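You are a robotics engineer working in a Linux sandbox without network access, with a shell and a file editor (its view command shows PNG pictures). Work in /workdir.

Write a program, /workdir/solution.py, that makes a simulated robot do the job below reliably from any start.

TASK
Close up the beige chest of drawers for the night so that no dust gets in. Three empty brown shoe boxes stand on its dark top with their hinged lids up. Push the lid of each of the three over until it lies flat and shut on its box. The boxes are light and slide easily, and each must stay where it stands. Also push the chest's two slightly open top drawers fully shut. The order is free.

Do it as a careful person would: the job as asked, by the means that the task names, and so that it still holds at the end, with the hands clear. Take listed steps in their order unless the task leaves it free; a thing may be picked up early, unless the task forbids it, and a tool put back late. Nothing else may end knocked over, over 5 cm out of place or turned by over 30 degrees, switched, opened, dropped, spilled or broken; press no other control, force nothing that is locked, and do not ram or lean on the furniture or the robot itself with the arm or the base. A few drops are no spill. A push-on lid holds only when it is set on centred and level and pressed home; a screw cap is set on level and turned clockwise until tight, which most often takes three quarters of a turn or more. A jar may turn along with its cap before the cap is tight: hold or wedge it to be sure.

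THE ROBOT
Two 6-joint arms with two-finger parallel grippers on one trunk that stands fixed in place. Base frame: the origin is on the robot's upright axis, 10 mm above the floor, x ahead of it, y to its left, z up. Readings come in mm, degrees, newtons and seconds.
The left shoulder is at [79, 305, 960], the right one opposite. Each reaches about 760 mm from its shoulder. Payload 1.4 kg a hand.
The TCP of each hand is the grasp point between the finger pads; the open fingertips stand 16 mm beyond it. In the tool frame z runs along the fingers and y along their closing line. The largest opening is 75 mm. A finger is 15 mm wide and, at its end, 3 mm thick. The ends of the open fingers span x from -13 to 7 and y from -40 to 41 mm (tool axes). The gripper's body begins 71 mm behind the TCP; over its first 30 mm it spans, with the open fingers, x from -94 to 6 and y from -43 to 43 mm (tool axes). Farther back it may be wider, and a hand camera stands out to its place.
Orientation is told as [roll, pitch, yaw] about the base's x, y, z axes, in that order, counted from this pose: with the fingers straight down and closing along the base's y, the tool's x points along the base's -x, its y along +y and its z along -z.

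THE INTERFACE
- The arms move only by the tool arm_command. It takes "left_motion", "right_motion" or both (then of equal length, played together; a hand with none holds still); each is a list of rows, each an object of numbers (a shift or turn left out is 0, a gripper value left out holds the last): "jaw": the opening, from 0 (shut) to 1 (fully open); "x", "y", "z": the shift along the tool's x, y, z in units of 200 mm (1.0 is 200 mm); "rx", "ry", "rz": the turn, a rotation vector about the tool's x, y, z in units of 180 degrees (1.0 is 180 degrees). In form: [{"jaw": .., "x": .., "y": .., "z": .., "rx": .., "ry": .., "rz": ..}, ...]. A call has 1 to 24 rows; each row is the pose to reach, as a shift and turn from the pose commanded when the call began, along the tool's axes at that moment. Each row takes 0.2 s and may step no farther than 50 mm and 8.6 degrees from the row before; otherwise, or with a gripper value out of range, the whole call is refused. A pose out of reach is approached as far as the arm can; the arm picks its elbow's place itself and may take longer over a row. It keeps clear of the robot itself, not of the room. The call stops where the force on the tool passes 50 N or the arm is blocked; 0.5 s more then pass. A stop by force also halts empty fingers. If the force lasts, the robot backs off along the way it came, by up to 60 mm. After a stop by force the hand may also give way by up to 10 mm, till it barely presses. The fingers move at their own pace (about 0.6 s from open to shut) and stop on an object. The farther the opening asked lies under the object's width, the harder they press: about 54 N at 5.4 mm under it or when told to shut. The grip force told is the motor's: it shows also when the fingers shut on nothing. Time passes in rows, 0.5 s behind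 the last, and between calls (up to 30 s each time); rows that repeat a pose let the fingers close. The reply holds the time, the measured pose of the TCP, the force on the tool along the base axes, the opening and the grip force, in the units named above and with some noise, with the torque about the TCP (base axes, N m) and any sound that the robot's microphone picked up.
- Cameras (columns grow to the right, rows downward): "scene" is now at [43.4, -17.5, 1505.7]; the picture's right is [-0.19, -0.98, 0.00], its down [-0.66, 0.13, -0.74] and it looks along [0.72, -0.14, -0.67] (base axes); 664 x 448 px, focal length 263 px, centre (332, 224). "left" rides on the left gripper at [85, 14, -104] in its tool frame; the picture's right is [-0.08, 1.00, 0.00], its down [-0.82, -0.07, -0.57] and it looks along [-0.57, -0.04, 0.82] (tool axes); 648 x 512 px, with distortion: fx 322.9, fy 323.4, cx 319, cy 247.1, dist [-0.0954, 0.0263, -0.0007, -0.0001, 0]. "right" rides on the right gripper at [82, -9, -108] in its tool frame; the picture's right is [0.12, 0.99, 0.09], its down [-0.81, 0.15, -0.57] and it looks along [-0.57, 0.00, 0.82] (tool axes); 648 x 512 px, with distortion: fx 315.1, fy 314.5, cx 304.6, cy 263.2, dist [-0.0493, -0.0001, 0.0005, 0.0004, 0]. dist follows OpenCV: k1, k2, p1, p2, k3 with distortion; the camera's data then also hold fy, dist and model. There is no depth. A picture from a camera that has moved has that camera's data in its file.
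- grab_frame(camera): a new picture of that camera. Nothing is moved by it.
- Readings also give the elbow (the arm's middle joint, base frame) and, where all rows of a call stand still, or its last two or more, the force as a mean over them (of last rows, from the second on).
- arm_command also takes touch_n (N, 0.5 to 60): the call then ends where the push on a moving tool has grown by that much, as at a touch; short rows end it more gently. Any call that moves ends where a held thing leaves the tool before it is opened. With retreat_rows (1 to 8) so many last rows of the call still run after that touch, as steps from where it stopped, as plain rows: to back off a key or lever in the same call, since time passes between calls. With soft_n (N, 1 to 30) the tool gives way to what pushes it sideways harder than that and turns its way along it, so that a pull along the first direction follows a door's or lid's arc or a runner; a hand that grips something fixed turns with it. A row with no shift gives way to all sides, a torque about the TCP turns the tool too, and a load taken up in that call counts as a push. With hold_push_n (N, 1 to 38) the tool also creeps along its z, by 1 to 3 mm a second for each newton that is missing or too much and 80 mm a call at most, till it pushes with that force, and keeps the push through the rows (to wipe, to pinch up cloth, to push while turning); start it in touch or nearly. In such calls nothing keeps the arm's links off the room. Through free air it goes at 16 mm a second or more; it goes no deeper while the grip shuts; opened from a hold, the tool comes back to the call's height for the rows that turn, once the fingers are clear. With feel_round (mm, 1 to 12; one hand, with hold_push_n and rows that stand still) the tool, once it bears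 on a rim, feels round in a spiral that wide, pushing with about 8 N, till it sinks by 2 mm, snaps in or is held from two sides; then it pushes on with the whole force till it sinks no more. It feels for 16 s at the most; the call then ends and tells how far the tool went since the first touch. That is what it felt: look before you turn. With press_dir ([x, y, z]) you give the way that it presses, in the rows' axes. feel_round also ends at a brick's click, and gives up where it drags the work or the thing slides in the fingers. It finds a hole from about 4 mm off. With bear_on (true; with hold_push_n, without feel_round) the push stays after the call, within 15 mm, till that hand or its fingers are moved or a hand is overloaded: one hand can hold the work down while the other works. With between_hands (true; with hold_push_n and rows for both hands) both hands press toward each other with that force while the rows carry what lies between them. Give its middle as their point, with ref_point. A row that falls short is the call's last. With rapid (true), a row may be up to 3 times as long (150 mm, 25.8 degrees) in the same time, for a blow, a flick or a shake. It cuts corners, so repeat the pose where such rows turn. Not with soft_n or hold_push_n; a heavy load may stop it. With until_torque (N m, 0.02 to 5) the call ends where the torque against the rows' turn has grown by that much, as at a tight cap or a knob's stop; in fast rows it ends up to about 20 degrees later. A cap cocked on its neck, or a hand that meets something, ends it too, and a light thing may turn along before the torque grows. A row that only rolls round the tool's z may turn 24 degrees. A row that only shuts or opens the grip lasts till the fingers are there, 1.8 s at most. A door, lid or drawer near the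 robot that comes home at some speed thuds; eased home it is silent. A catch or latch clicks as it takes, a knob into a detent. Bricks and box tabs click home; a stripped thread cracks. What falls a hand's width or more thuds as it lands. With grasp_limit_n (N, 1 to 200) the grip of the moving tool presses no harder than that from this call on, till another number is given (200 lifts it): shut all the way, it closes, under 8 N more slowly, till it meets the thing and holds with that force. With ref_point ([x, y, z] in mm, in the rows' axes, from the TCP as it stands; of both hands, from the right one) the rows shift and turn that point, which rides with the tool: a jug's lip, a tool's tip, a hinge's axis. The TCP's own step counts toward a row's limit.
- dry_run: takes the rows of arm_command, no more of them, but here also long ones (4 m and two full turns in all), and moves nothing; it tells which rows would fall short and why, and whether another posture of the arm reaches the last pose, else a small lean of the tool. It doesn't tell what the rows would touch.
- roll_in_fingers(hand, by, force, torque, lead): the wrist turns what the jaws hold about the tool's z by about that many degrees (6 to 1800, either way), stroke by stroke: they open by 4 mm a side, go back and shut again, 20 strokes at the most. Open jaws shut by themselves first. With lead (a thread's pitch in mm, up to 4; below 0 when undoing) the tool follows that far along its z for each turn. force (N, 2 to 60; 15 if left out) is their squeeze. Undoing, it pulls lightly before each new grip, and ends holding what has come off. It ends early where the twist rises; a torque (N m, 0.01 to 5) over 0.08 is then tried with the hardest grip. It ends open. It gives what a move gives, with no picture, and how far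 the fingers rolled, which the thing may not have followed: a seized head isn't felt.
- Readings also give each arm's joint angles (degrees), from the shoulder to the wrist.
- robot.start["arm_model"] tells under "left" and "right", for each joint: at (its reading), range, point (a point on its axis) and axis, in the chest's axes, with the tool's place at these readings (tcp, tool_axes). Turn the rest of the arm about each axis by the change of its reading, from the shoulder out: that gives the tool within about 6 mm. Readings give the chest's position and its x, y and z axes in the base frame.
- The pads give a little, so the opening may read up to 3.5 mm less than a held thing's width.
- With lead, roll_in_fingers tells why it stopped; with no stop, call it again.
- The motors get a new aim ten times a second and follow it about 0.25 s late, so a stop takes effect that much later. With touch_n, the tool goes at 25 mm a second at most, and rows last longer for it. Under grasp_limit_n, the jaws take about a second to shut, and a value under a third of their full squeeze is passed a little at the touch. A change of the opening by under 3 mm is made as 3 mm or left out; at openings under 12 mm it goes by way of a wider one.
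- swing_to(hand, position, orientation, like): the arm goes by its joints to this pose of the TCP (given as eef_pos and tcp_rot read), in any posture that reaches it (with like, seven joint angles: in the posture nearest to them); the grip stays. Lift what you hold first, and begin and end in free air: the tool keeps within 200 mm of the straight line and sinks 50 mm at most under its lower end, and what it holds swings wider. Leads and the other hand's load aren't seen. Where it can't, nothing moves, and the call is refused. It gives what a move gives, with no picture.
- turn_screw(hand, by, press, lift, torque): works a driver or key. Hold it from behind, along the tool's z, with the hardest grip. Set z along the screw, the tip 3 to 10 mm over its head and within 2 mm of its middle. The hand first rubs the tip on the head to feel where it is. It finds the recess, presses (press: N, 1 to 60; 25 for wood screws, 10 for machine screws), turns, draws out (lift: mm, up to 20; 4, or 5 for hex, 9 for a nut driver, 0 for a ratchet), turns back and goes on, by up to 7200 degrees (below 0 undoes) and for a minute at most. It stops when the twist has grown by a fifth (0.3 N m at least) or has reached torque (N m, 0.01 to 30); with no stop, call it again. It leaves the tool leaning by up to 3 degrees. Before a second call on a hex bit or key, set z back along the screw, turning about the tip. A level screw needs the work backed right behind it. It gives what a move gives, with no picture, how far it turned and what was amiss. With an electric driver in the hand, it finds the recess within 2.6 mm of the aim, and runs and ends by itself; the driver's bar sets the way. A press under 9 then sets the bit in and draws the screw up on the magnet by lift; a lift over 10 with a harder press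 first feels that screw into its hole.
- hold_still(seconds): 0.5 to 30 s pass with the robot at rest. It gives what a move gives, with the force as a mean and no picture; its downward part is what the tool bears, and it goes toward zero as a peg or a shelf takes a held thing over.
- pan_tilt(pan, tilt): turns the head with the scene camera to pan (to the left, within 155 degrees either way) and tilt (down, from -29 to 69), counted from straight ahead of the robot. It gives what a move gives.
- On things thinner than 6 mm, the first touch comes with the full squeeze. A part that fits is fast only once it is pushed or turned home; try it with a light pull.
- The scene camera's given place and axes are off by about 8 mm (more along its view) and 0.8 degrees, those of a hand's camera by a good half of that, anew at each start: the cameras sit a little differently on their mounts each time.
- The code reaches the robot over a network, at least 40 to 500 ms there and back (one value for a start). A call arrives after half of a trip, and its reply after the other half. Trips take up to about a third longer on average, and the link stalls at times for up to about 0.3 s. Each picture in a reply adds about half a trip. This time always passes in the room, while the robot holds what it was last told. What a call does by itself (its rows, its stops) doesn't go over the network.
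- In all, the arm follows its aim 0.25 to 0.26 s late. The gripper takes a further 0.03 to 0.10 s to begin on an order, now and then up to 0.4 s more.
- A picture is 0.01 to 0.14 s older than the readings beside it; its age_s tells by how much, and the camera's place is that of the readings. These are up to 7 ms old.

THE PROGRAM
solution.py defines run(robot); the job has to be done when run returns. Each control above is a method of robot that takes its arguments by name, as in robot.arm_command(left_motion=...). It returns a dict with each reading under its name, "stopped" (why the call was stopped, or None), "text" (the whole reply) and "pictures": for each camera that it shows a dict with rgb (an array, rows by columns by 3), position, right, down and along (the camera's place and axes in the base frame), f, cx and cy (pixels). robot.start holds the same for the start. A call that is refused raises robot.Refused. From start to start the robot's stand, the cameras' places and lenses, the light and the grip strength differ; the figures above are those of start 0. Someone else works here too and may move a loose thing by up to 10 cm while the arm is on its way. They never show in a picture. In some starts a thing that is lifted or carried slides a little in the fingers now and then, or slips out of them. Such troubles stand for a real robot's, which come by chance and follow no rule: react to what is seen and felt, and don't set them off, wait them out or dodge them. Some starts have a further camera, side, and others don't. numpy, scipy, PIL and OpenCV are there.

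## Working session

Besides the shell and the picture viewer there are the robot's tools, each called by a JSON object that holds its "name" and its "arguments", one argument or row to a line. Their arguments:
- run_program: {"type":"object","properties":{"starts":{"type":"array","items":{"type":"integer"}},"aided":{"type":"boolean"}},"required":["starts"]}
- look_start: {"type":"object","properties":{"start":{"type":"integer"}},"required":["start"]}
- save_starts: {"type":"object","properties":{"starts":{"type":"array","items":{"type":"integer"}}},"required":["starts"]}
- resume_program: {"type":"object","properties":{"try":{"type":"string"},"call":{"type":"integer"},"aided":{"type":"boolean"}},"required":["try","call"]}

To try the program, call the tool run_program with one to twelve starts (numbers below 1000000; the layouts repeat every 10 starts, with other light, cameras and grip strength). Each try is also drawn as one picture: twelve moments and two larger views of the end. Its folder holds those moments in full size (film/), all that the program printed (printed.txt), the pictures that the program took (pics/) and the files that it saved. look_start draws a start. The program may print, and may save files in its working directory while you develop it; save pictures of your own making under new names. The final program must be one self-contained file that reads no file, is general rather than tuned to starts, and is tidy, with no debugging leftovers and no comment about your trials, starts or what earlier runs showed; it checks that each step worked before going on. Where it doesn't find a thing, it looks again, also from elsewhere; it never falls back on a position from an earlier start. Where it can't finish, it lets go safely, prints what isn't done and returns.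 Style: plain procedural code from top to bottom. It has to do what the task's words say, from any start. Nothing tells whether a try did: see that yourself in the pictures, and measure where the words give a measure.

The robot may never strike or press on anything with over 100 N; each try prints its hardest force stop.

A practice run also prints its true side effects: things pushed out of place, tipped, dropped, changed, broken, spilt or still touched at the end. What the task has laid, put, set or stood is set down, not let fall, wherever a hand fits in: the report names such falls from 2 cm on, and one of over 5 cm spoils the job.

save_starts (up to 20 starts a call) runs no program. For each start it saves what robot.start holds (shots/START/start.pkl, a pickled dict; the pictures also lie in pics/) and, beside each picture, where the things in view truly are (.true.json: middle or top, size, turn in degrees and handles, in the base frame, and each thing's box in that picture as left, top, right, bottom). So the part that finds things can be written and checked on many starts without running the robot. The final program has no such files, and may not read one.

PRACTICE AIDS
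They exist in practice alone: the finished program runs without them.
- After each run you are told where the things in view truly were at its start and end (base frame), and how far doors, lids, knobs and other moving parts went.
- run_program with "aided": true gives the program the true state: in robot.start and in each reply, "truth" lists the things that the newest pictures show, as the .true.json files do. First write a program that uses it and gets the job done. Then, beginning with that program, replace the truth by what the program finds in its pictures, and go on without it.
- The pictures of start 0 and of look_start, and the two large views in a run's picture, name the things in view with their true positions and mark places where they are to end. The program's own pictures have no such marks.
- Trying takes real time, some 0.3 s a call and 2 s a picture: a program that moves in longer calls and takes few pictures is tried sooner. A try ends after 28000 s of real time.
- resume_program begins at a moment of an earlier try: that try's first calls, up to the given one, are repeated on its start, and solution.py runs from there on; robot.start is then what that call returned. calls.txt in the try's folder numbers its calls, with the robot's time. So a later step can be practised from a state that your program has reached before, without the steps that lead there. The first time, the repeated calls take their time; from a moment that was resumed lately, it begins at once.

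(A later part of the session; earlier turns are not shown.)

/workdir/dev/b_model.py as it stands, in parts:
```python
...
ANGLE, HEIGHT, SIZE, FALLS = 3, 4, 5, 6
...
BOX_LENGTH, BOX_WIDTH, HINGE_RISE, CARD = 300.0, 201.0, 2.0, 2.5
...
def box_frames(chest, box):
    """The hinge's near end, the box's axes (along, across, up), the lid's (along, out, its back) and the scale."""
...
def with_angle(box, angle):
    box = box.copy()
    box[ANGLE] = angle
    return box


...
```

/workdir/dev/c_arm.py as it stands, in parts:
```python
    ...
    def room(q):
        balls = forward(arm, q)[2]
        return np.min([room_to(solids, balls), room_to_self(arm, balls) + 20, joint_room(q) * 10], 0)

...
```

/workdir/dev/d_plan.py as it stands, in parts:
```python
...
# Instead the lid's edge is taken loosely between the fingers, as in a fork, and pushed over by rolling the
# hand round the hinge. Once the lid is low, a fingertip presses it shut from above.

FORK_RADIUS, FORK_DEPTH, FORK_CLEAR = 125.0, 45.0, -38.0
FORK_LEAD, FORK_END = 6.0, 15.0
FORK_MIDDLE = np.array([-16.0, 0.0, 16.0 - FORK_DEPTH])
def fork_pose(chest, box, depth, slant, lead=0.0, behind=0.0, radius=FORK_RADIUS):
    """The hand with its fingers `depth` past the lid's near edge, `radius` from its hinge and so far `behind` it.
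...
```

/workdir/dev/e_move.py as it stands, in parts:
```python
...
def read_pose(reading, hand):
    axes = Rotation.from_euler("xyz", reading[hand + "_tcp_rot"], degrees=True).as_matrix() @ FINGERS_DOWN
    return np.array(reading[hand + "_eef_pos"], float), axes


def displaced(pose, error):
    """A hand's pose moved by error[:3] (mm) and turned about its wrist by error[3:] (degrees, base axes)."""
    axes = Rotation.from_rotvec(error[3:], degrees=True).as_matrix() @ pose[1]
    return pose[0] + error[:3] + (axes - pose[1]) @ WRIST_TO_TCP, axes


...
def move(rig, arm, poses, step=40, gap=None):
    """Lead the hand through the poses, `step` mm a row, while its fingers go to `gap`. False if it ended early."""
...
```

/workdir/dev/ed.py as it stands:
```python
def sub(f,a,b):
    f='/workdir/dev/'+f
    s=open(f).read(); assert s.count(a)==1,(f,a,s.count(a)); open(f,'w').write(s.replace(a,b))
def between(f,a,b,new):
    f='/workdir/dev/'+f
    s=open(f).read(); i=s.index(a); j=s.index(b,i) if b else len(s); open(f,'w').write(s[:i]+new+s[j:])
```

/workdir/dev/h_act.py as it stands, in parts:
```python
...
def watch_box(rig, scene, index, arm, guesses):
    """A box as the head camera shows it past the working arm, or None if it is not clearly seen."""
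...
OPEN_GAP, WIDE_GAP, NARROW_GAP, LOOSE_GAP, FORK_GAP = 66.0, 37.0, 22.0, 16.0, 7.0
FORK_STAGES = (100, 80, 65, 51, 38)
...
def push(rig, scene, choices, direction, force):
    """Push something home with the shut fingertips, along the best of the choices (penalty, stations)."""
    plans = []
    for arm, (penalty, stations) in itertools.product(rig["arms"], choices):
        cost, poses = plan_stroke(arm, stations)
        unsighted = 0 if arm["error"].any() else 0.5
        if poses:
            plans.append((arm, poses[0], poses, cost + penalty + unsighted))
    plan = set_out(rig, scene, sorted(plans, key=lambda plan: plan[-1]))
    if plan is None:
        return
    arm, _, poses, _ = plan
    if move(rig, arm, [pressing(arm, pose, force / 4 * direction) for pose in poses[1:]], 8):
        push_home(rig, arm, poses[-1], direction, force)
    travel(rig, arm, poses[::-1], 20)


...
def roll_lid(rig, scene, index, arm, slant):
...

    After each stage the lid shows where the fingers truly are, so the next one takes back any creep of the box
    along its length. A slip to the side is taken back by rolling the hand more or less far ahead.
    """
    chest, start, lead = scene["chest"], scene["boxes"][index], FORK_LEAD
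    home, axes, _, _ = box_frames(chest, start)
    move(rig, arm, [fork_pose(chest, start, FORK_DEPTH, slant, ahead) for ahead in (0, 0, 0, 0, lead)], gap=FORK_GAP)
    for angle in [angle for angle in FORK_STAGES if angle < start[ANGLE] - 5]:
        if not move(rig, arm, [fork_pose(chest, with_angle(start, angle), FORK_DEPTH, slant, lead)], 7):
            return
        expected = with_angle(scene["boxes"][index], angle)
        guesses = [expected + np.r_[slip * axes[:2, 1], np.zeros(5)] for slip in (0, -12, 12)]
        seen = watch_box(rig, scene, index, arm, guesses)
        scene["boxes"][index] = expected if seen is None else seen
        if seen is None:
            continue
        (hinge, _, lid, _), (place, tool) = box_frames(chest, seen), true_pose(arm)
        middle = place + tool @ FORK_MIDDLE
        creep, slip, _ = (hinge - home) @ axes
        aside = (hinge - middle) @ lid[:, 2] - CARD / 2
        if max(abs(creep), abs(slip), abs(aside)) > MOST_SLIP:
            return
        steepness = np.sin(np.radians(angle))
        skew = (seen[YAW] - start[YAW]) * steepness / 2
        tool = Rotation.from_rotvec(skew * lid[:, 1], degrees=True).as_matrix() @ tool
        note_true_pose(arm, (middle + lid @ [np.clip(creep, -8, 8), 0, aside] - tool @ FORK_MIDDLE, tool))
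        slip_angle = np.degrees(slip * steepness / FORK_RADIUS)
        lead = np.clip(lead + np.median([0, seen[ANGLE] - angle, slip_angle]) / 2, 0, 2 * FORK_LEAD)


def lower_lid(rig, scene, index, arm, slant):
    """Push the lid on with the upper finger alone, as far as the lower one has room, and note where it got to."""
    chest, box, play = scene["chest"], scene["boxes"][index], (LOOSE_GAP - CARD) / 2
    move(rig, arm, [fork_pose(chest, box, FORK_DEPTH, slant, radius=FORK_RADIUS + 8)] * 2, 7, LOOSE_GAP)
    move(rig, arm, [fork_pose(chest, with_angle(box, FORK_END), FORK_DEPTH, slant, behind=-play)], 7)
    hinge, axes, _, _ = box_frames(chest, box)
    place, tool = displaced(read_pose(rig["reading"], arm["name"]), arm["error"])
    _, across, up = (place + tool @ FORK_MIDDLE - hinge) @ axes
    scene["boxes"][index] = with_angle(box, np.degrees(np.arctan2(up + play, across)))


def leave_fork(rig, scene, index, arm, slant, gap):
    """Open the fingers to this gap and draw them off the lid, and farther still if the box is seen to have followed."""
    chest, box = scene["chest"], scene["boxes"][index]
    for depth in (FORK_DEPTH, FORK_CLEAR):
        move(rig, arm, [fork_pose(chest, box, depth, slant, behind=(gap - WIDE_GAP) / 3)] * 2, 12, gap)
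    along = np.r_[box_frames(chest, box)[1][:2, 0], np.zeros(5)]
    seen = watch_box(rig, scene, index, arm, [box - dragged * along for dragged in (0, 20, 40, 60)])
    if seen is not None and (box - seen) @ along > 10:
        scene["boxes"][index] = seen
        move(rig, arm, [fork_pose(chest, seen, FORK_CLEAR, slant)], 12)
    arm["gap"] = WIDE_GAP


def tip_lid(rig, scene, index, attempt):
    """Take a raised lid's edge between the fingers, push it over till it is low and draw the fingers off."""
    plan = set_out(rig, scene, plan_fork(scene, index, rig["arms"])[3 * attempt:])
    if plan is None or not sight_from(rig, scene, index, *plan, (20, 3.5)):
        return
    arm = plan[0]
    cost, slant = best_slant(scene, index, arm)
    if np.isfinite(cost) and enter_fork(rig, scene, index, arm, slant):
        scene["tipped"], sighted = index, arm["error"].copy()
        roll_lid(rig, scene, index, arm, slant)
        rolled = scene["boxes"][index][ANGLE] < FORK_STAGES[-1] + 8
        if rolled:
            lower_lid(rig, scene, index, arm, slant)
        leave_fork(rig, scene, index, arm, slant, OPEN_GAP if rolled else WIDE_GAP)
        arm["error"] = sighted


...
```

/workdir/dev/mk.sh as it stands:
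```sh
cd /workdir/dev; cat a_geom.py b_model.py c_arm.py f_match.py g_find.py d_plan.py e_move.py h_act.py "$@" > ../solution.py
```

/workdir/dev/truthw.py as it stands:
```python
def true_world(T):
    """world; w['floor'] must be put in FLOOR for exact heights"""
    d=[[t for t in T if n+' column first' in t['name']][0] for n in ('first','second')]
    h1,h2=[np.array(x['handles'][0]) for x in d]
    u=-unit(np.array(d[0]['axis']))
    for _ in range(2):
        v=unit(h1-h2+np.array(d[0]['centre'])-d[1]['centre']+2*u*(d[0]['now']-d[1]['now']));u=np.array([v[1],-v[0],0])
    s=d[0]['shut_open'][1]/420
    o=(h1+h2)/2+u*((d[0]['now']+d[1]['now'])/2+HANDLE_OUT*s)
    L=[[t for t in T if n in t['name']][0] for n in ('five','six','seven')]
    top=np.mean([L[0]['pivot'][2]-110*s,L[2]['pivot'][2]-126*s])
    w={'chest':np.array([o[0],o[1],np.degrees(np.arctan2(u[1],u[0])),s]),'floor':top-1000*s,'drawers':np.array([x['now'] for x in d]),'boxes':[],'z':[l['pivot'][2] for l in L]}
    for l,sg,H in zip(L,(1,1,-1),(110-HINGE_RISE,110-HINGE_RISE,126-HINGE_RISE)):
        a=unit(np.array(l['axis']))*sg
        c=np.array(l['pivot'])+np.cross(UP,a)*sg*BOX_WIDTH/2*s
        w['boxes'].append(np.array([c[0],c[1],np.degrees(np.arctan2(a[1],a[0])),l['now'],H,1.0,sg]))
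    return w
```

```bash
cd /workdir/dev; mkdir -p old4; cp a_geom.py b_model.py c_arm.py f_match.py g_find.py d_plan.py e_move.py h_act.py old4/; python - <<'E'
from ed import *
sub('d_plan.py','FORK_RADIUS, FORK_DEPTH, FORK_CLEAR = 125.0, 45.0, -38.0','FORK_RADIUS, ROLL_RADIUS, FORK_DEPTH, FORK_CLEAR = 134.0, 125.0, 45.0, -38.0')
sub('d_plan.py','''# hand round the hinge. Once the lid is low, a fingertip presses it shut from above.''','''# hand round the hinge, on a slightly tighter arc so that the box is not lifted. Once the lid is too low to
# act as a wedge, a fingertip presses it shut from above.''')
sub('h_act.py','for pose in poses[1:]], 8):','for pose in poses[1:]], 5):')
sub('h_act.py','''        if not move(rig, arm, [fork_pose(chest, with_angle(start, angle), FORK_DEPTH, slant, lead)], 7):
''','''        pose = fork_pose(chest, with_angle(start, angle), FORK_DEPTH, slant, lead, radius=ROLL_RADIUS)
        if not move(rig, arm, [pose], 7):
''')
sub('h_act.py','slip * steepness / FORK_RADIUS','slip * steepness / ROLL_RADIUS')
between('h_act.py','def lower_lid','def tip_lid','''def lower_lid(rig, scene, index, arm, slant):
    """Push the lid on with the upper finger alone, as far as the lower one has room."""
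    chest, box = scene["chest"], scene["boxes"][index]
    move(rig, arm, [fork_pose(chest, box, FORK_DEPTH, slant, radius=ROLL_RADIUS + 4)] * 2, 7, LOOSE_GAP)
    box = scene["boxes"][index] = with_angle(box, FORK_END)
    move(rig, arm, [fork_pose(chest, box, FORK_DEPTH, slant, behind=(CARD - LOOSE_GAP) / 2, radius=ROLL_RADIUS)], 7)


def leave_fork(rig, scene, index, arm, slant, gap, rise):
    """Open the fingers to `gap`, `rise` off the lid from where they have got to, and draw them out.

    If the box is seen to have followed, they are drawn out farther by as much.
    """
    chest, box = scene["chest"], scene["boxes"][index]
    hinge, _, lid, _ = box_frames(chest, box)
    place, tool = displaced(read_pose(rig["reading"], arm["name"]), arm["error"])
    _, radius, behind = (place + tool @ FORK_MIDDLE - hinge) @ lid
    for depth in (FORK_DEPTH, FORK_CLEAR):
        move(rig, arm, [fork_pose(chest, box, depth, slant, behind=behind + rise, radius=radius)] * 2, 12, gap)
    along = np.r_[lid[:2, 0], np.zeros(5)]
    seen = watch_box(rig, scene, index, arm, [box - dragged * along for dragged in (0, 20, 40, 60)])
    if seen is not None and (box - seen) @ along > 10:
        scene["boxes"][index] = seen
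        move(rig, arm, [fork_pose(chest, seen, FORK_CLEAR, slant)], 12)
    arm["gap"] = WIDE_GAP


''')
between('h_act.py','        rolled = scene','        arm["error"] = sighted','''        if scene["boxes"][index][ANGLE] < FORK_STAGES[-1] + 10:
            lower_lid(rig, scene, index, arm, slant)
            leave_fork(rig, scene, index, arm, slant, OPEN_GAP, 18)
        else:
            leave_fork(rig, scene, index, arm, slant, WIDE_GAP, 2)
''')
E
sh mk.sh truthw.py z_log.py
```

```text
(no output)
```

{"name": "run_program", "arguments": {
  "starts": [3777,41,26,48,3222,2010],
  "aided": true
}}

```text
start 3777: the program ran to its end; ended at 314 s after 146 calls; force stops 0; side effects: none; picture: runs/034_start3777/film.png
truly, at the start (base frame, mm): size thirty-five praia box lid middle [594.0, -130.0, 1263.0], turned to 91.8 degrees (shut 0.0, open 165.0); size thirty-seven praia box lid middle [583.0, -514.0, 1277.0], turned to 80.1 degrees (shut 0.0, open 165.0); size thirty-six praia box lid middle [600.0, -424.0, 1263.0], turned to 91.1 degrees (shut 0.0, open 165.0); insole chest second column first drawer middle [579.0, -568.0, 854.0], slid to 61.5 (shut 0.0, open 431.0); insole chest first column first drawer middle [593.0, -68.0, 854.0], slid to 61.5 (shut 0.0, open 431.0); shoe box middle [576.0, -592.0, 1091.0], turned -5.0 degrees; shoe box middle [594.0, -323.0, 1083.0], turned -176.0 degrees; insole middle [560.0, -445.0, 797.0], turned 179.0 degrees; insole middle [557.0, -568.0, 797.0], turned 179.0 degrees; insole middle [574.0, 55.0, 797.0], turned 180.0 degrees; shoe box middle [601.0, -27.0, 1083.0], turned 176.0 degrees
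truly, at the end (base frame, mm): size thirty-five praia box lid middle [610.0, -3.0, 1137.0], turned to -0.0 degrees (shut 0.0, open 165.0); size thirty-seven praia box lid middle [586.0, -612.0, 1153.0], turned to -0.0 degrees (shut 0.0, open 165.0); size thirty-six praia box lid middle [599.0, -298.0, 1137.0], turned to -0.0 degrees (shut 0.0, open 165.0); insole chest second column first drawer middle [641.0, -570.0, 854.0], slid to -0.0 (shut 0.0, open 431.0); insole chest first column first drawer middle [654.0, -70.0, 854.0], slid to -0.0 (shut 0.0, open 431.0)
truly, parts that move: size thirty-five praia box lid turns from 0 (shut) to 165 (open) degrees: 91.8 at the start, -0 to 91.8 on the way, -0 at the end; size thirty-seven praia box lid turns from 0 (shut) to 165 (open) degrees: 80.1 at the start, -0 to 80.1 on the way, -0 at the end; size thirty-six praia box lid turns from 0 (shut) to 165 (open) degrees: 91.1 at the start, -0 to 91.1 on the way, -0 at the end; insole chest second column first drawer slides from 0 (shut) to 431 (open) mm: 61.5 at the start, -0 to 61.5 on the way, -0 at the end; insole chest first column first drawer slides from 0 (shut) to 431 (open) mm: 61.5 at the start, -0 to 61.5 on the way, -0 at the end; insole chest first column second drawer slides from 0 (shut) to 431 (open) mm: 0 at the start, 0 to 0 on the way, 0 at the end; insole chest second column second drawer slides from 0 (shut) to 431 (open) mm: 0 at the start, 0 to 0 on the way, 0 at the end
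END [-0. -0.] [-0. -0. -0.] moved [8.5 8.  9.3] yaw [-2.9 -2.3  4.6]

start 41: the program ran to its end; ended at 350 s after 158 calls; force stops 0; side effects: none; picture: runs/034_start41/film.png
truly, at the start (base frame, mm): size thirty-five praia box lid middle [610.0, 347.0, 1176.0], turned to 97.0 degrees (shut 0.0, open 165.0); size thirty-seven praia box lid middle [581.0, 21.0, 1192.0], turned to 87.6 degrees (shut 0.0, open 165.0); size thirty-six praia box lid middle [569.0, 92.0, 1177.0], turned to 96.0 degrees (shut 0.0, open 165.0); insole chest second column first drawer middle [557.0, -43.0, 796.0], slid to 57.3 (shut 0.0, open 401.0); insole chest first column first drawer middle [612.0, 419.0, 796.0], slid to 57.3 (shut 0.0, open 401.0); shoe box middle [591.0, 195.0, 1010.0], turned 168.0 degrees; shoe box middle [620.0, 453.0, 1010.0], turned 174.0 degrees; soda crystals tub middle [583.0, -324.0, 1018.0], turned 29.0 degrees; lid middle [583.0, -324.0, 1077.0], turned 29.0 degrees; insole middle [578.0, 308.0, 743.0], turned 172.0 degrees; insole chest third column first drawer middle [558.0, -513.0, 796.0], slid to 0.0 (shut 0.0, open 401.0); insole middle [592.0, 422.0, 743.0], turned 172.0 degrees; insole middle [550.0, 73.0, 743.0], turned 174.0 degrees; shoe box middle [564.0, -65.0, 1017.0], turned -11.0 degrees
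truly, at the end (base frame, mm): size thirty-five praia box lid middle [611.0, 446.0, 1060.0], turned to -0.0 degrees (shut 0.0, open 165.0); size thirty-seven praia box lid middle [564.0, -64.0, 1075.0], turned to -0.0 degrees (shut 0.0, open 165.0); size thirty-six praia box lid middle [585.0, 211.0, 1060.0], turned to -0.0 degrees (shut 0.0, open 165.0); insole chest second column first drawer middle [614.0, -50.0, 796.0], slid to -0.0 (shut 0.0, open 401.0); insole chest first column first drawer middle [669.0, 413.0, 796.0], slid to -0.0 (shut 0.0, open 401.0); shoe last middle [-346.0, 482.0, 1022.0], turned -97.0 degrees; shoe last middle [-346.0, 484.0, 1112.0], turned 83.0 degrees
truly, parts that move: size thirty-five praia box lid turns from 0 (shut) to 165 (open) degrees: 97 at the start, -0 to 97 on the way, -0 at the end; size thirty-seven praia box lid turns from 0 (shut) to 165 (open) degrees: 87.6 at the start, -0 to 87.6 on the way, -0 at the end; size thirty-six praia box lid turns from 0 (shut) to 165 (open) degrees: 96 at the start, -0 to 96 on the way, -0 at the end; insole chest second column first drawer slides from 0 (shut) to 401 (open) mm: 57.3 at the start, -0 to 57.3 on the way, -0 at the end; insole chest first column first drawer slides from 0 (shut) to 401 (open) mm: 57.3 at the start, -0 to 57.3 on the way, -0 at the end; insole chest third column first drawer slides from 0 (shut) to 401 (open) mm: 0 at the start, 0 to 0 on the way, 0 at the end; insole chest first column second drawer slides from 0 (shut) to 401 (open) mm: 0 at the start, 0 to 0 on the way, 0 at the end; insole chest second column second drawer slides from 0 (shut) to 401 (open) mm: 0 at the start, 0 to 0 on the way, 0 at the end
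END [-0. -0.] [-0. -0. -0.] moved [28.5 12.1 18.4] yaw [-7.6 -3.6  2.4]

start 26: the program ran to its end; ended at 306 s after 143 calls; force stops 0; side effects: none; picture: runs/034_start26/film.png
truly, at the start (base frame, mm): size thirty-five praia box lid middle [548.0, 464.0, 1143.0], turned to 87.1 degrees (shut 0.0, open 165.0); size thirty-seven praia box lid middle [552.0, 93.0, 1156.0], turned to 79.9 degrees (shut 0.0, open 165.0); size thirty-six praia box lid middle [553.0, 193.0, 1143.0], turned to 85.5 degrees (shut 0.0, open 165.0); insole chest second column first drawer middle [559.0, 55.0, 775.0], slid to 55.4 (shut 0.0, open 388.0); insole chest first column first drawer middle [544.0, 506.0, 775.0], slid to 55.4 (shut 0.0, open 388.0); shoe box middle [542.0, 548.0, 982.0], turned -176.0 degrees; insole chest third column first drawer middle [629.0, -393.0, 775.0], slid to 0.0 (shut 0.0, open 388.0); insole middle [542.0, -56.0, 724.0], turned -175.0 degrees; shoe box middle [551.0, 274.0, 982.0], turned -178.0 degrees; shoe box middle [561.0, 23.0, 989.0], turned 8.0 degrees; insole middle [524.0, 505.0, 724.0], turned -179.0 degrees; insole middle [528.0, 394.0, 724.0], turned -179.0 degrees; insole middle [521.0, 616.0, 724.0], turned -177.0 degrees; insole middle [539.0, 55.0, 724.0], turned -177.0 degrees
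truly, at the end (base frame, mm): size thirty-five praia box lid middle [542.0, 564.0, 1030.0], turned to -0.0 degrees (shut 0.0, open 165.0); size thirty-seven praia box lid middle [573.0, 0.0, 1045.0], turned to -0.0 degrees (shut 0.0, open 165.0); size thirty-six praia box lid middle [559.0, 284.0, 1030.0], turned to -0.0 degrees (shut 0.0, open 165.0); insole chest second column first drawer middle [614.0, 57.0, 775.0], slid to -0.0 (shut 0.0, open 388.0); insole chest first column first drawer middle [599.0, 507.0, 775.0], slid to -0.0 (shut 0.0, open 388.0)
truly, parts that move: size thirty-five praia box lid turns from 0 (shut) to 165 (open) degrees: 87.1 at the start, -0 to 87.1 on the way, -0 at the end; size thirty-seven praia box lid turns from 0 (shut) to 165 (open) degrees: 79.9 at the start, -0 to 79.9 on the way, -0 at the end; size thirty-six praia box lid turns from 0 (shut) to 165 (open) degrees: 85.5 at the start, -0 to 85.5 on the way, -0 at the end; insole chest second column first drawer slides from 0 (shut) to 388 (open) mm: 55.4 at the start, -0 to 55.4 on the way, -0 at the end; insole chest first column first drawer slides from 0 (shut) to 388 (open) mm: 55.4 at the start, -0 to 55.4 on the way, -0 at the end; insole chest third column first drawer slides from 0 (shut) to 388 (open) mm: 0 at the start, 0 to 0 on the way, 0 at the end; insole chest first column second drawer slides from 0 (shut) to 388 (open) mm: 0 at the start, 0 to 0 on the way, 0 at the end; insole chest second column second drawer slides from 0 (shut) to 388 (open) mm: 0 at the start, 0 to 0 on the way, 0 at the end
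END [-0. -0.] [-0. -0. -0.] moved [ 1.  10.3  9.5] yaw [-2.9 -3.4  4. ]

start 48: the program ran to its end; ended at 353 s after 150 calls; force stops 0; side effects: none; picture: runs/034_start48/film.png
truly, at the start (base frame, mm): size thirty-five praia box lid middle [659.0, 182.0, 1172.0], turned to 86.0 degrees (shut 0.0, open 165.0); size thirty-seven praia box lid middle [648.0, -153.0, 1186.0], turned to 100.1 degrees (shut 0.0, open 165.0); size thirty-six praia box lid middle [646.0, -102.0, 1172.0], turned to 96.0 degrees (shut 0.0, open 165.0); insole chest second column first drawer middle [652.0, -240.0, 794.0], slid to 56.8 (shut 0.0, open 398.0); insole chest first column first drawer middle [659.0, 222.0, 794.0], slid to 56.8 (shut 0.0, open 398.0); insole middle [630.0, -353.0, 742.0], turned -178.0 degrees; insole middle [632.0, -240.0, 742.0], turned -180.0 degrees; shoe box middle [649.0, -265.0, 1014.0], turned 1.0 degrees; insole middle [641.0, 336.0, 742.0], turned -180.0 degrees; shoe box middle [662.0, 266.0, 1006.0], turned 178.0 degrees; insole middle [639.0, 223.0, 742.0], turned 178.0 degrees; insole middle [634.0, -126.0, 742.0], turned -180.0 degrees; insole middle [637.0, 109.0, 742.0], turned 178.0 degrees; water bottle middle [669.0, -498.0, 1056.0], turned -118.0 degrees
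truly, at the end (base frame, mm): size thirty-five praia box lid middle [662.0, 293.0, 1056.0], turned to -0.0 degrees (shut 0.0, open 165.0); size thirty-seven praia box lid middle [651.0, -278.0, 1071.0], turned to -0.0 degrees (shut 0.0, open 165.0); size thirty-six praia box lid middle [664.0, 23.0, 1056.0], turned to -0.0 degrees (shut 0.0, open 165.0); insole chest second column first drawer middle [709.0, -241.0, 794.0], slid to -0.0 (shut 0.0, open 398.0); insole chest first column first drawer middle [716.0, 222.0, 794.0], slid to -0.0 (shut 0.0, open 398.0)
truly, parts that move: size thirty-five praia box lid turns from 0 (shut) to 165 (open) degrees: 86 at the start, -0 to 86 on the way, -0 at the end; size thirty-seven praia box lid turns from 0 (shut) to 165 (open) degrees: 100.1 at the start, -0 to 100.1 on the way, -0 at the end; size thirty-six praia box lid turns from 0 (shut) to 165 (open) degrees: 96 at the start, -0 to 96 on the way, -0 at the end; insole chest second column first drawer slides from 0 (shut) to 398 (open) mm: 56.8 at the start, -0 to 56.8 on the way, -0 at the end; insole chest first column first drawer slides from 0 (shut) to 398 (open) mm: 56.8 at the start, -0 to 56.8 on the way, -0 at the end; insole chest first column second drawer slides from 0 (shut) to 398 (open) mm: 0 at the start, 0 to 0 on the way, 0 at the end; insole chest second column second drawer slides from 0 (shut) to 398 (open) mm: 0 at the start, 0 to 0 on the way, 0 at the end; insole chest third column first drawer slides from 0 (shut) to 398 (open) mm: 0 at the start, 0 to 0 on the way, 0 at the end
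END [-0. -0.] [-0. -0. -0.] moved [9.8 3.7 5.4] yaw [-2.3 -2.9  4.6]

start 3222: the program ran to its end; ended at 310 s after 143 calls; force stops 0; side effects: none; picture: runs/034_start3222/film.png
truly, at the start (base frame, mm): size thirty-five praia box lid middle [520.0, 433.0, 1185.0], turned to 97.0 degrees (shut 0.0, open 165.0); size thirty-seven praia box lid middle [552.0, 96.0, 1201.0], turned to 93.0 degrees (shut 0.0, open 165.0); size thirty-six praia box lid middle [552.0, 184.0, 1185.0], turned to 85.3 degrees (shut 0.0, open 165.0); insole chest second column first drawer middle [537.0, 28.0, 803.0], slid to 57.5 (shut 0.0, open 403.0); insole chest first column first drawer middle [517.0, 495.0, 803.0], slid to 57.5 (shut 0.0, open 403.0); shoe box middle [514.0, 540.0, 1018.0], turned -177.0 degrees; water bottle middle [507.0, -216.0, 1068.0], turned -121.0 degrees; lid middle [507.0, -216.0, 1167.0], turned -121.0 degrees; insole middle [496.0, 494.0, 750.0], turned -179.0 degrees; insole middle [492.0, 609.0, 750.0], turned -176.0 degrees; insole chest third column first drawer middle [614.0, -437.0, 803.0], slid to 0.0 (shut 0.0, open 403.0)
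truly, at the end (base frame, mm): size thirty-five praia box lid middle [517.0, 558.0, 1068.0], turned to -0.0 degrees (shut 0.0, open 165.0); size thirty-seven praia box lid middle [549.0, -31.0, 1083.0], turned to -0.0 degrees (shut 0.0, open 165.0); size thirty-six praia box lid middle [536.0, 290.0, 1068.0], turned to -0.0 degrees (shut 0.0, open 165.0); insole chest second column first drawer middle [594.0, 30.0, 803.0], slid to -0.0 (shut 0.0, open 403.0); insole chest first column first drawer middle [575.0, 498.0, 803.0], slid to -0.0 (shut 0.0, open 403.0); shoe box middle [517.0, 540.0, 1018.0], turned -180.0 degrees
truly, parts that move: size thirty-five praia box lid turns from 0 (shut) to 165 (open) degrees: 97 at the start, -0 to 97 on the way, -0 at the end; size thirty-seven praia box lid turns from 0 (shut) to 165 (open) degrees: 93 at the start, -0 to 93 on the way, -0 at the end; size thirty-six praia box lid turns from 0 (shut) to 165 (open) degrees: 85.3 at the start, -0 to 85.3 on the way, -0 at the end; insole chest second column first drawer slides from 0 (shut) to 403 (open) mm: 57.5 at the start, -0 to 57.5 on the way, -0 at the end; insole chest first column first drawer slides from 0 (shut) to 403 (open) mm: 57.5 at the start, -0 to 57.5 on the way, -0 at the end; insole chest third column first drawer slides from 0 (shut) to 403 (open) mm: 0 at the start, 0 to 0 on the way, 0 at the end; insole chest first column second drawer slides from 0 (shut) to 403 (open) mm: 0 at the start, 0 to 0 on the way, 0 at the end; insole chest second column second drawer slides from 0 (shut) to 403 (open) mm: 0 at the start, 0 to 0 on the way, 0 at the end
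END [-0. -0.] [-0. -0. -0.] moved [ 3.   8.1 10. ] yaw [-2.9 -1.7  2.9]

start 2010: the program ran to its end; ended at 341 s after 143 calls; force stops 0; side effects: none; picture: runs/034_start2010/film.png
truly, at the start (base frame, mm): size thirty-five praia box lid middle [591.0, 78.0, 1219.0], turned to 85.2 degrees (shut 0.0, open 165.0); size thirty-seven praia box lid middle [546.0, -271.0, 1235.0], turned to 93.0 degrees (shut 0.0, open 165.0); size thirty-six praia box lid middle [575.0, -218.0, 1219.0], turned to 90.1 degrees (shut 0.0, open 165.0); insole chest second column first drawer middle [547.0, -360.0, 820.0], slid to 60.0 (shut 0.0, open 420.0); insole chest first column first drawer middle [605.0, 125.0, 820.0], slid to 60.0 (shut 0.0, open 420.0); soda crystals tub middle [447.0, -615.0, 1053.0], turned -8.0 degrees; lid middle [447.0, -615.0, 1114.0], turned -8.0 degrees; shoe box middle [541.0, -374.0, 1052.0], turned -3.0 degrees; insole middle [512.0, -476.0, 765.0], turned 176.0 degrees; shoe box middle [614.0, 161.0, 1044.0], turned 165.0 degrees; insole middle [526.0, -357.0, 765.0], turned 174.0 degrees; insole middle [598.0, 246.0, 765.0], turned 174.0 degrees
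truly, at the end (base frame, mm): size thirty-five praia box lid middle [627.0, 183.0, 1096.0], turned to -0.0 degrees (shut 0.0, open 165.0); size thirty-seven praia box lid middle [545.0, -390.0, 1112.0], turned to -0.0 degrees (shut 0.0, open 165.0); size thirty-six praia box lid middle [580.0, -100.0, 1096.0], turned to -0.0 degrees (shut 0.0, open 165.0); insole chest second column first drawer middle [607.0, -367.0, 820.0], slid to -0.0 (shut 0.0, open 420.0); insole chest first column first drawer middle [665.0, 118.0, 820.0], slid to -0.0 (shut 0.0, open 420.0); soda crystals tub middle [447.0, -615.0, 1053.0], turned -8.0 degrees; lid middle [447.0, -615.0, 1114.0], turned -8.0 degrees
truly, parts that move: size thirty-five praia box lid turns from 0 (shut) to 165 (open) degrees: 85.2 at the start, -0 to 85.2 on the way, -0 at the end; size thirty-seven praia box lid turns from 0 (shut) to 165 (open) degrees: 93 at the start, -0 to 93 on the way, -0 at the end; size thirty-six praia box lid turns from 0 (shut) to 165 (open) degrees: 90.1 at the start, -0 to 90.1 on the way, -0 at the end; insole chest second column first drawer slides from 0 (shut) to 420 (open) mm: 60 at the start, -0 to 60 on the way, -0 at the end; insole chest first column first drawer slides from 0 (shut) to 420 (open) mm: 60 at the start, -0 to 60 on the way, -0 at the end; insole chest first column second drawer slides from 0 (shut) to 420 (open) mm: 0 at the start, 0 to 0 on the way, 0 at the end; insole chest third column first drawer slides from 0 (shut) to 420 (open) mm: 0 at the start, 0 to 0 on the way, 0 at the end; insole chest second column second drawer slides from 0 (shut) to 420 (open) mm: 0 at the start, 0 to 0 on the way, 0 at the end
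END [-0. -0.] [-0. -0. -0.] moved [8.2 4.2 5.8] yaw [-4.3 -2.3  1.7]
```

```bash
cd /workdir/dev; python brief2.py '034_*'
```

```text
## 034_start2010
tip_lid 0 0 l 85°(0,0,0) S95[-27,9,0] S98 74°(1,-14,-1) 65°(-4,3,-3) 53°(-5,11,-4) 41°(-3,11,-4) 17°(-3,12,-4) 17°(-1,17,-4) 
tip_lid 1 0 r 90°(0,0,0) S97[3,0,-4] S97 90°(0,1,0) 81°(-1,4,-1) 65°(-1,3,-1) 52°(-2,4,-2) 38°(-2,4,-2) 17°(-2,4,-2) 16°(-1,9,-2) 
tip_lid 2 0 r 93°(0,0,0) S92[-2,0,-5] S100 93°(1,0,0) 79°(2,-1,1) 64°(2,-2,1) 50°(0,-1,1) 37°(-2,-3,1) 16°(-1,-2,1) 15°(0,0,2) 
press_lid 0 0 l 17°(-1,17,-4) -0°(-1,17,-4) 
press_lid 1 0 r 16°(-1,9,-2) -0°(-1,9,-2) 
press_lid 2 0 r 15°(0,0,2) -0°(1,0,2) -0°(2,1,2) 
## 034_start26
tip_lid 0 0 l 87°(0,0,0) S95[-9,7,-4] S99 87°(0,1,0) 77°(-1,-7,-1) 63°(-6,-2,-3) 56°(-5,14,-5) 34°(-6,0,-2) 20°(-5,2,-2) 20°(-5,6,-3) 
tip_lid 1 0 l 86°(0,0,0) S92[-3,-8,-2] S94 76°(0,-9,0) 69°(-4,18,-5) 47°(-2,-2,-2) 37°(-3,-5,-2) 37°(-1,-4,-3) 18°(-1,-2,-3) 18°(2,1,-3) 
tip_lid 2 0 r 80°(0,0,0) S95[25,-2,-15] S100 63°(-2,-7,2) 52°(-2,3,2) 38°(0,6,2) 37°(1,12,4) 18°(-4,16,4) 18°(-1,17,4) 
press_lid 0 0 l 20°(-5,6,-3) -0°(-4,6,-3) 
press_lid 1 0 l 18°(2,1,-3) -0°(2,1,-3) 
press_lid 2 0 l 18°(-1,17,4) -0°(0,17,4) 
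## 034_start3222
tip_lid 0 0 l 97°(0,0,0) S97[7,-6,-1] S98 97°(-1,2,0) 83°(-2,12,-2) 66°(0,6,-2) 51°(0,3,-2) 38°(-2,4,-2)^2 38°(-2,4,-2) 16°(-2,4,-2) 16°(-2,8,-3) 
tip_lid 1 0 l 85°(0,0,0) S97[7,-9,-3] S98 85°(-1,4,-1) 73°(-2,-7,-1) 60°(-3,-4,0) 48°(-6,0,-1) 40°(-7,7,-2) 19°(-4,8,-2) 19°(0,10,-2) 
tip_lid 2 0 l 93°(0,0,0) S94[5,-10,-2] S95 93°(1,-9,-2) 79°(-2,-8,2) 69°(-4,12,4) 53°(1,9,3) 41°(0,7,2)^4 40°(0,9,2) 18°(0,12,3) 18°(0,16,3) 
press_lid 0 0 l 16°(-2,8,-3) -0°(-2,8,-3) 
press_lid 1 0 l 19°(0,10,-2) -0°(3,10,-2) 
press_lid 2 0 l 18°(0,16,3) -0°(0,16,3) 
## 034_start3777
tip_lid 0 0 r 92°(0,0,0) S94[0,3,-4] S93 92°(0,-6,1) 81°(-1,-3,-2) 68°(-4,11,-4) 54°(1,8,-2) 40°(1,7,-2) 39°(2,9,-2) 19°(2,11,-2) 19°(2,13,-3) 
tip_lid 1 0 r 91°(0,0,0) S96[-2,-1,-2] S92 91°(0,-2,1) 78°(-2,-8,-1) 68°(-2,13,-4) 52°(-2,7,-2) 38°(1,6,-2) 17°(-1,10,-2) 17°(2,12,-2) 
tip_lid 2 0 r 80°(0,0,0) S91[-3,-8,0] S98 80°(0,-2,-1) 70°(-4,6,3) 54°(-1,5,3) 40°(-2,6,4) 38°(0,8,4) 17°(-1,11,5) 17°(2,13,5) 
press_lid 0 0 r 19°(2,13,-3) -0°(2,13,-3) 
press_lid 1 0 r 17°(2,12,-2) -0°(2,12,-2) 
press_lid 2 0 r 17°(2,13,5) -0°(2,13,5) 
## 034_start41
tip_lid 0 0 l 97°(0,0,0) S97[11,6,-3] S98 97°(0,-2,0) 82°(-2,-7,-2)^9 67°(-21,-8,-6) wNone 54°(-23,-7,-8) 32°(-23,-7,-8) 31°(-23,-7,-8) 14°(-23,-7,-8) 14°(-22,-6,-8) 
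tip_lid 1 0 l 96°(0,0,0) S96[12,-8,-3] S99 96°(0,1,0) 79°(-8,-3,-3) 62°(-14,-4,-2) 52°(-18,5,-4) 38°(-18,6,-4) 36°(-18,6,-4) 18°(-18,6,-4) 
tip_lid 2 0 l 88°(0,0,0) S93[12,-6,-7] S94 88°(0,-6,-1) 76°(-2,-18,1) 62°(-2,-15,1)^5 45°(-6,-12,2) 34°(-5,-10,2)^3 34°(-6,-12,2) 17°(-6,-12,2) 
press_lid 0 0 l 14°(-22,-6,-8) -0°(-22,-6,-8) 
press_lid 1 0 l 18°(-18,6,-4) -0°(-18,6,-4) 
press_lid 2 0 l 17°(-6,-12,2) -0°(-6,-12,2) 
press_lid 2 1 l -0°(-6,-12,2) 
## 034_start48
tip_lid 0 0 l 86°(0,0,0) S96[-4,12,3] S98 75°(0,-9,-1) 73°(-7,21,-5) 47°(-4,-6,1) 41°(-6,3,-1) 40°(-6,3,-1) 19°(-7,9,-2) 19°(-4,16,-2) 19°(-3,16,-2) 
tip_lid 1 0 l 96°(0,0,0) S95[-8,-3,4] S98 96°(0,6,-1) 78°(-3,-2,-1) 63°(-2,-1,-1) 49°(-5,-1,-1) 41°(-6,3,-2) 40°(-6,3,-2) 20°(-9,10,-3) 20°(-4,12,-3) 20°(-3,11,-3) 
tip_lid 2 0 r 100°(0,0,0) S96[14,4,-14] S97 100°(0,-3,-1) 83°(-2,4,3) 58°(-2,-16,-2) 50°(-7,1,1) 36°(-9,-1,3) 36°(-8,0,3) 18°(-8,3,4) 18°(-6,6,5) 
press_lid 0 0 l 19°(-3,16,-2) -0°(-3,16,-2) 
press_lid 1 0 l 20°(-3,11,-3) -0°(-3,11,-3) 
press_lid 2 0 r 18°(-6,6,5) -0°(-6,6,5) 
```

```bash
cd /workdir/dev && cat mk.sh && sh mk.sh && wc /workdir/solution.py && awk 'length>120{print FILENAME": "FNR": "length}' /workdir/solution.py; python -m pyflakes /workdir/solution.py 2>&1 | head
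```

```text
cd /workdir/dev; cat a_geom.py b_model.py c_arm.py f_match.py g_find.py d_plan.py e_move.py h_act.py "$@" > ../solution.py
 1211  7980 60381 /workdir/solution.py
python3.13: No module named pyflakes
```

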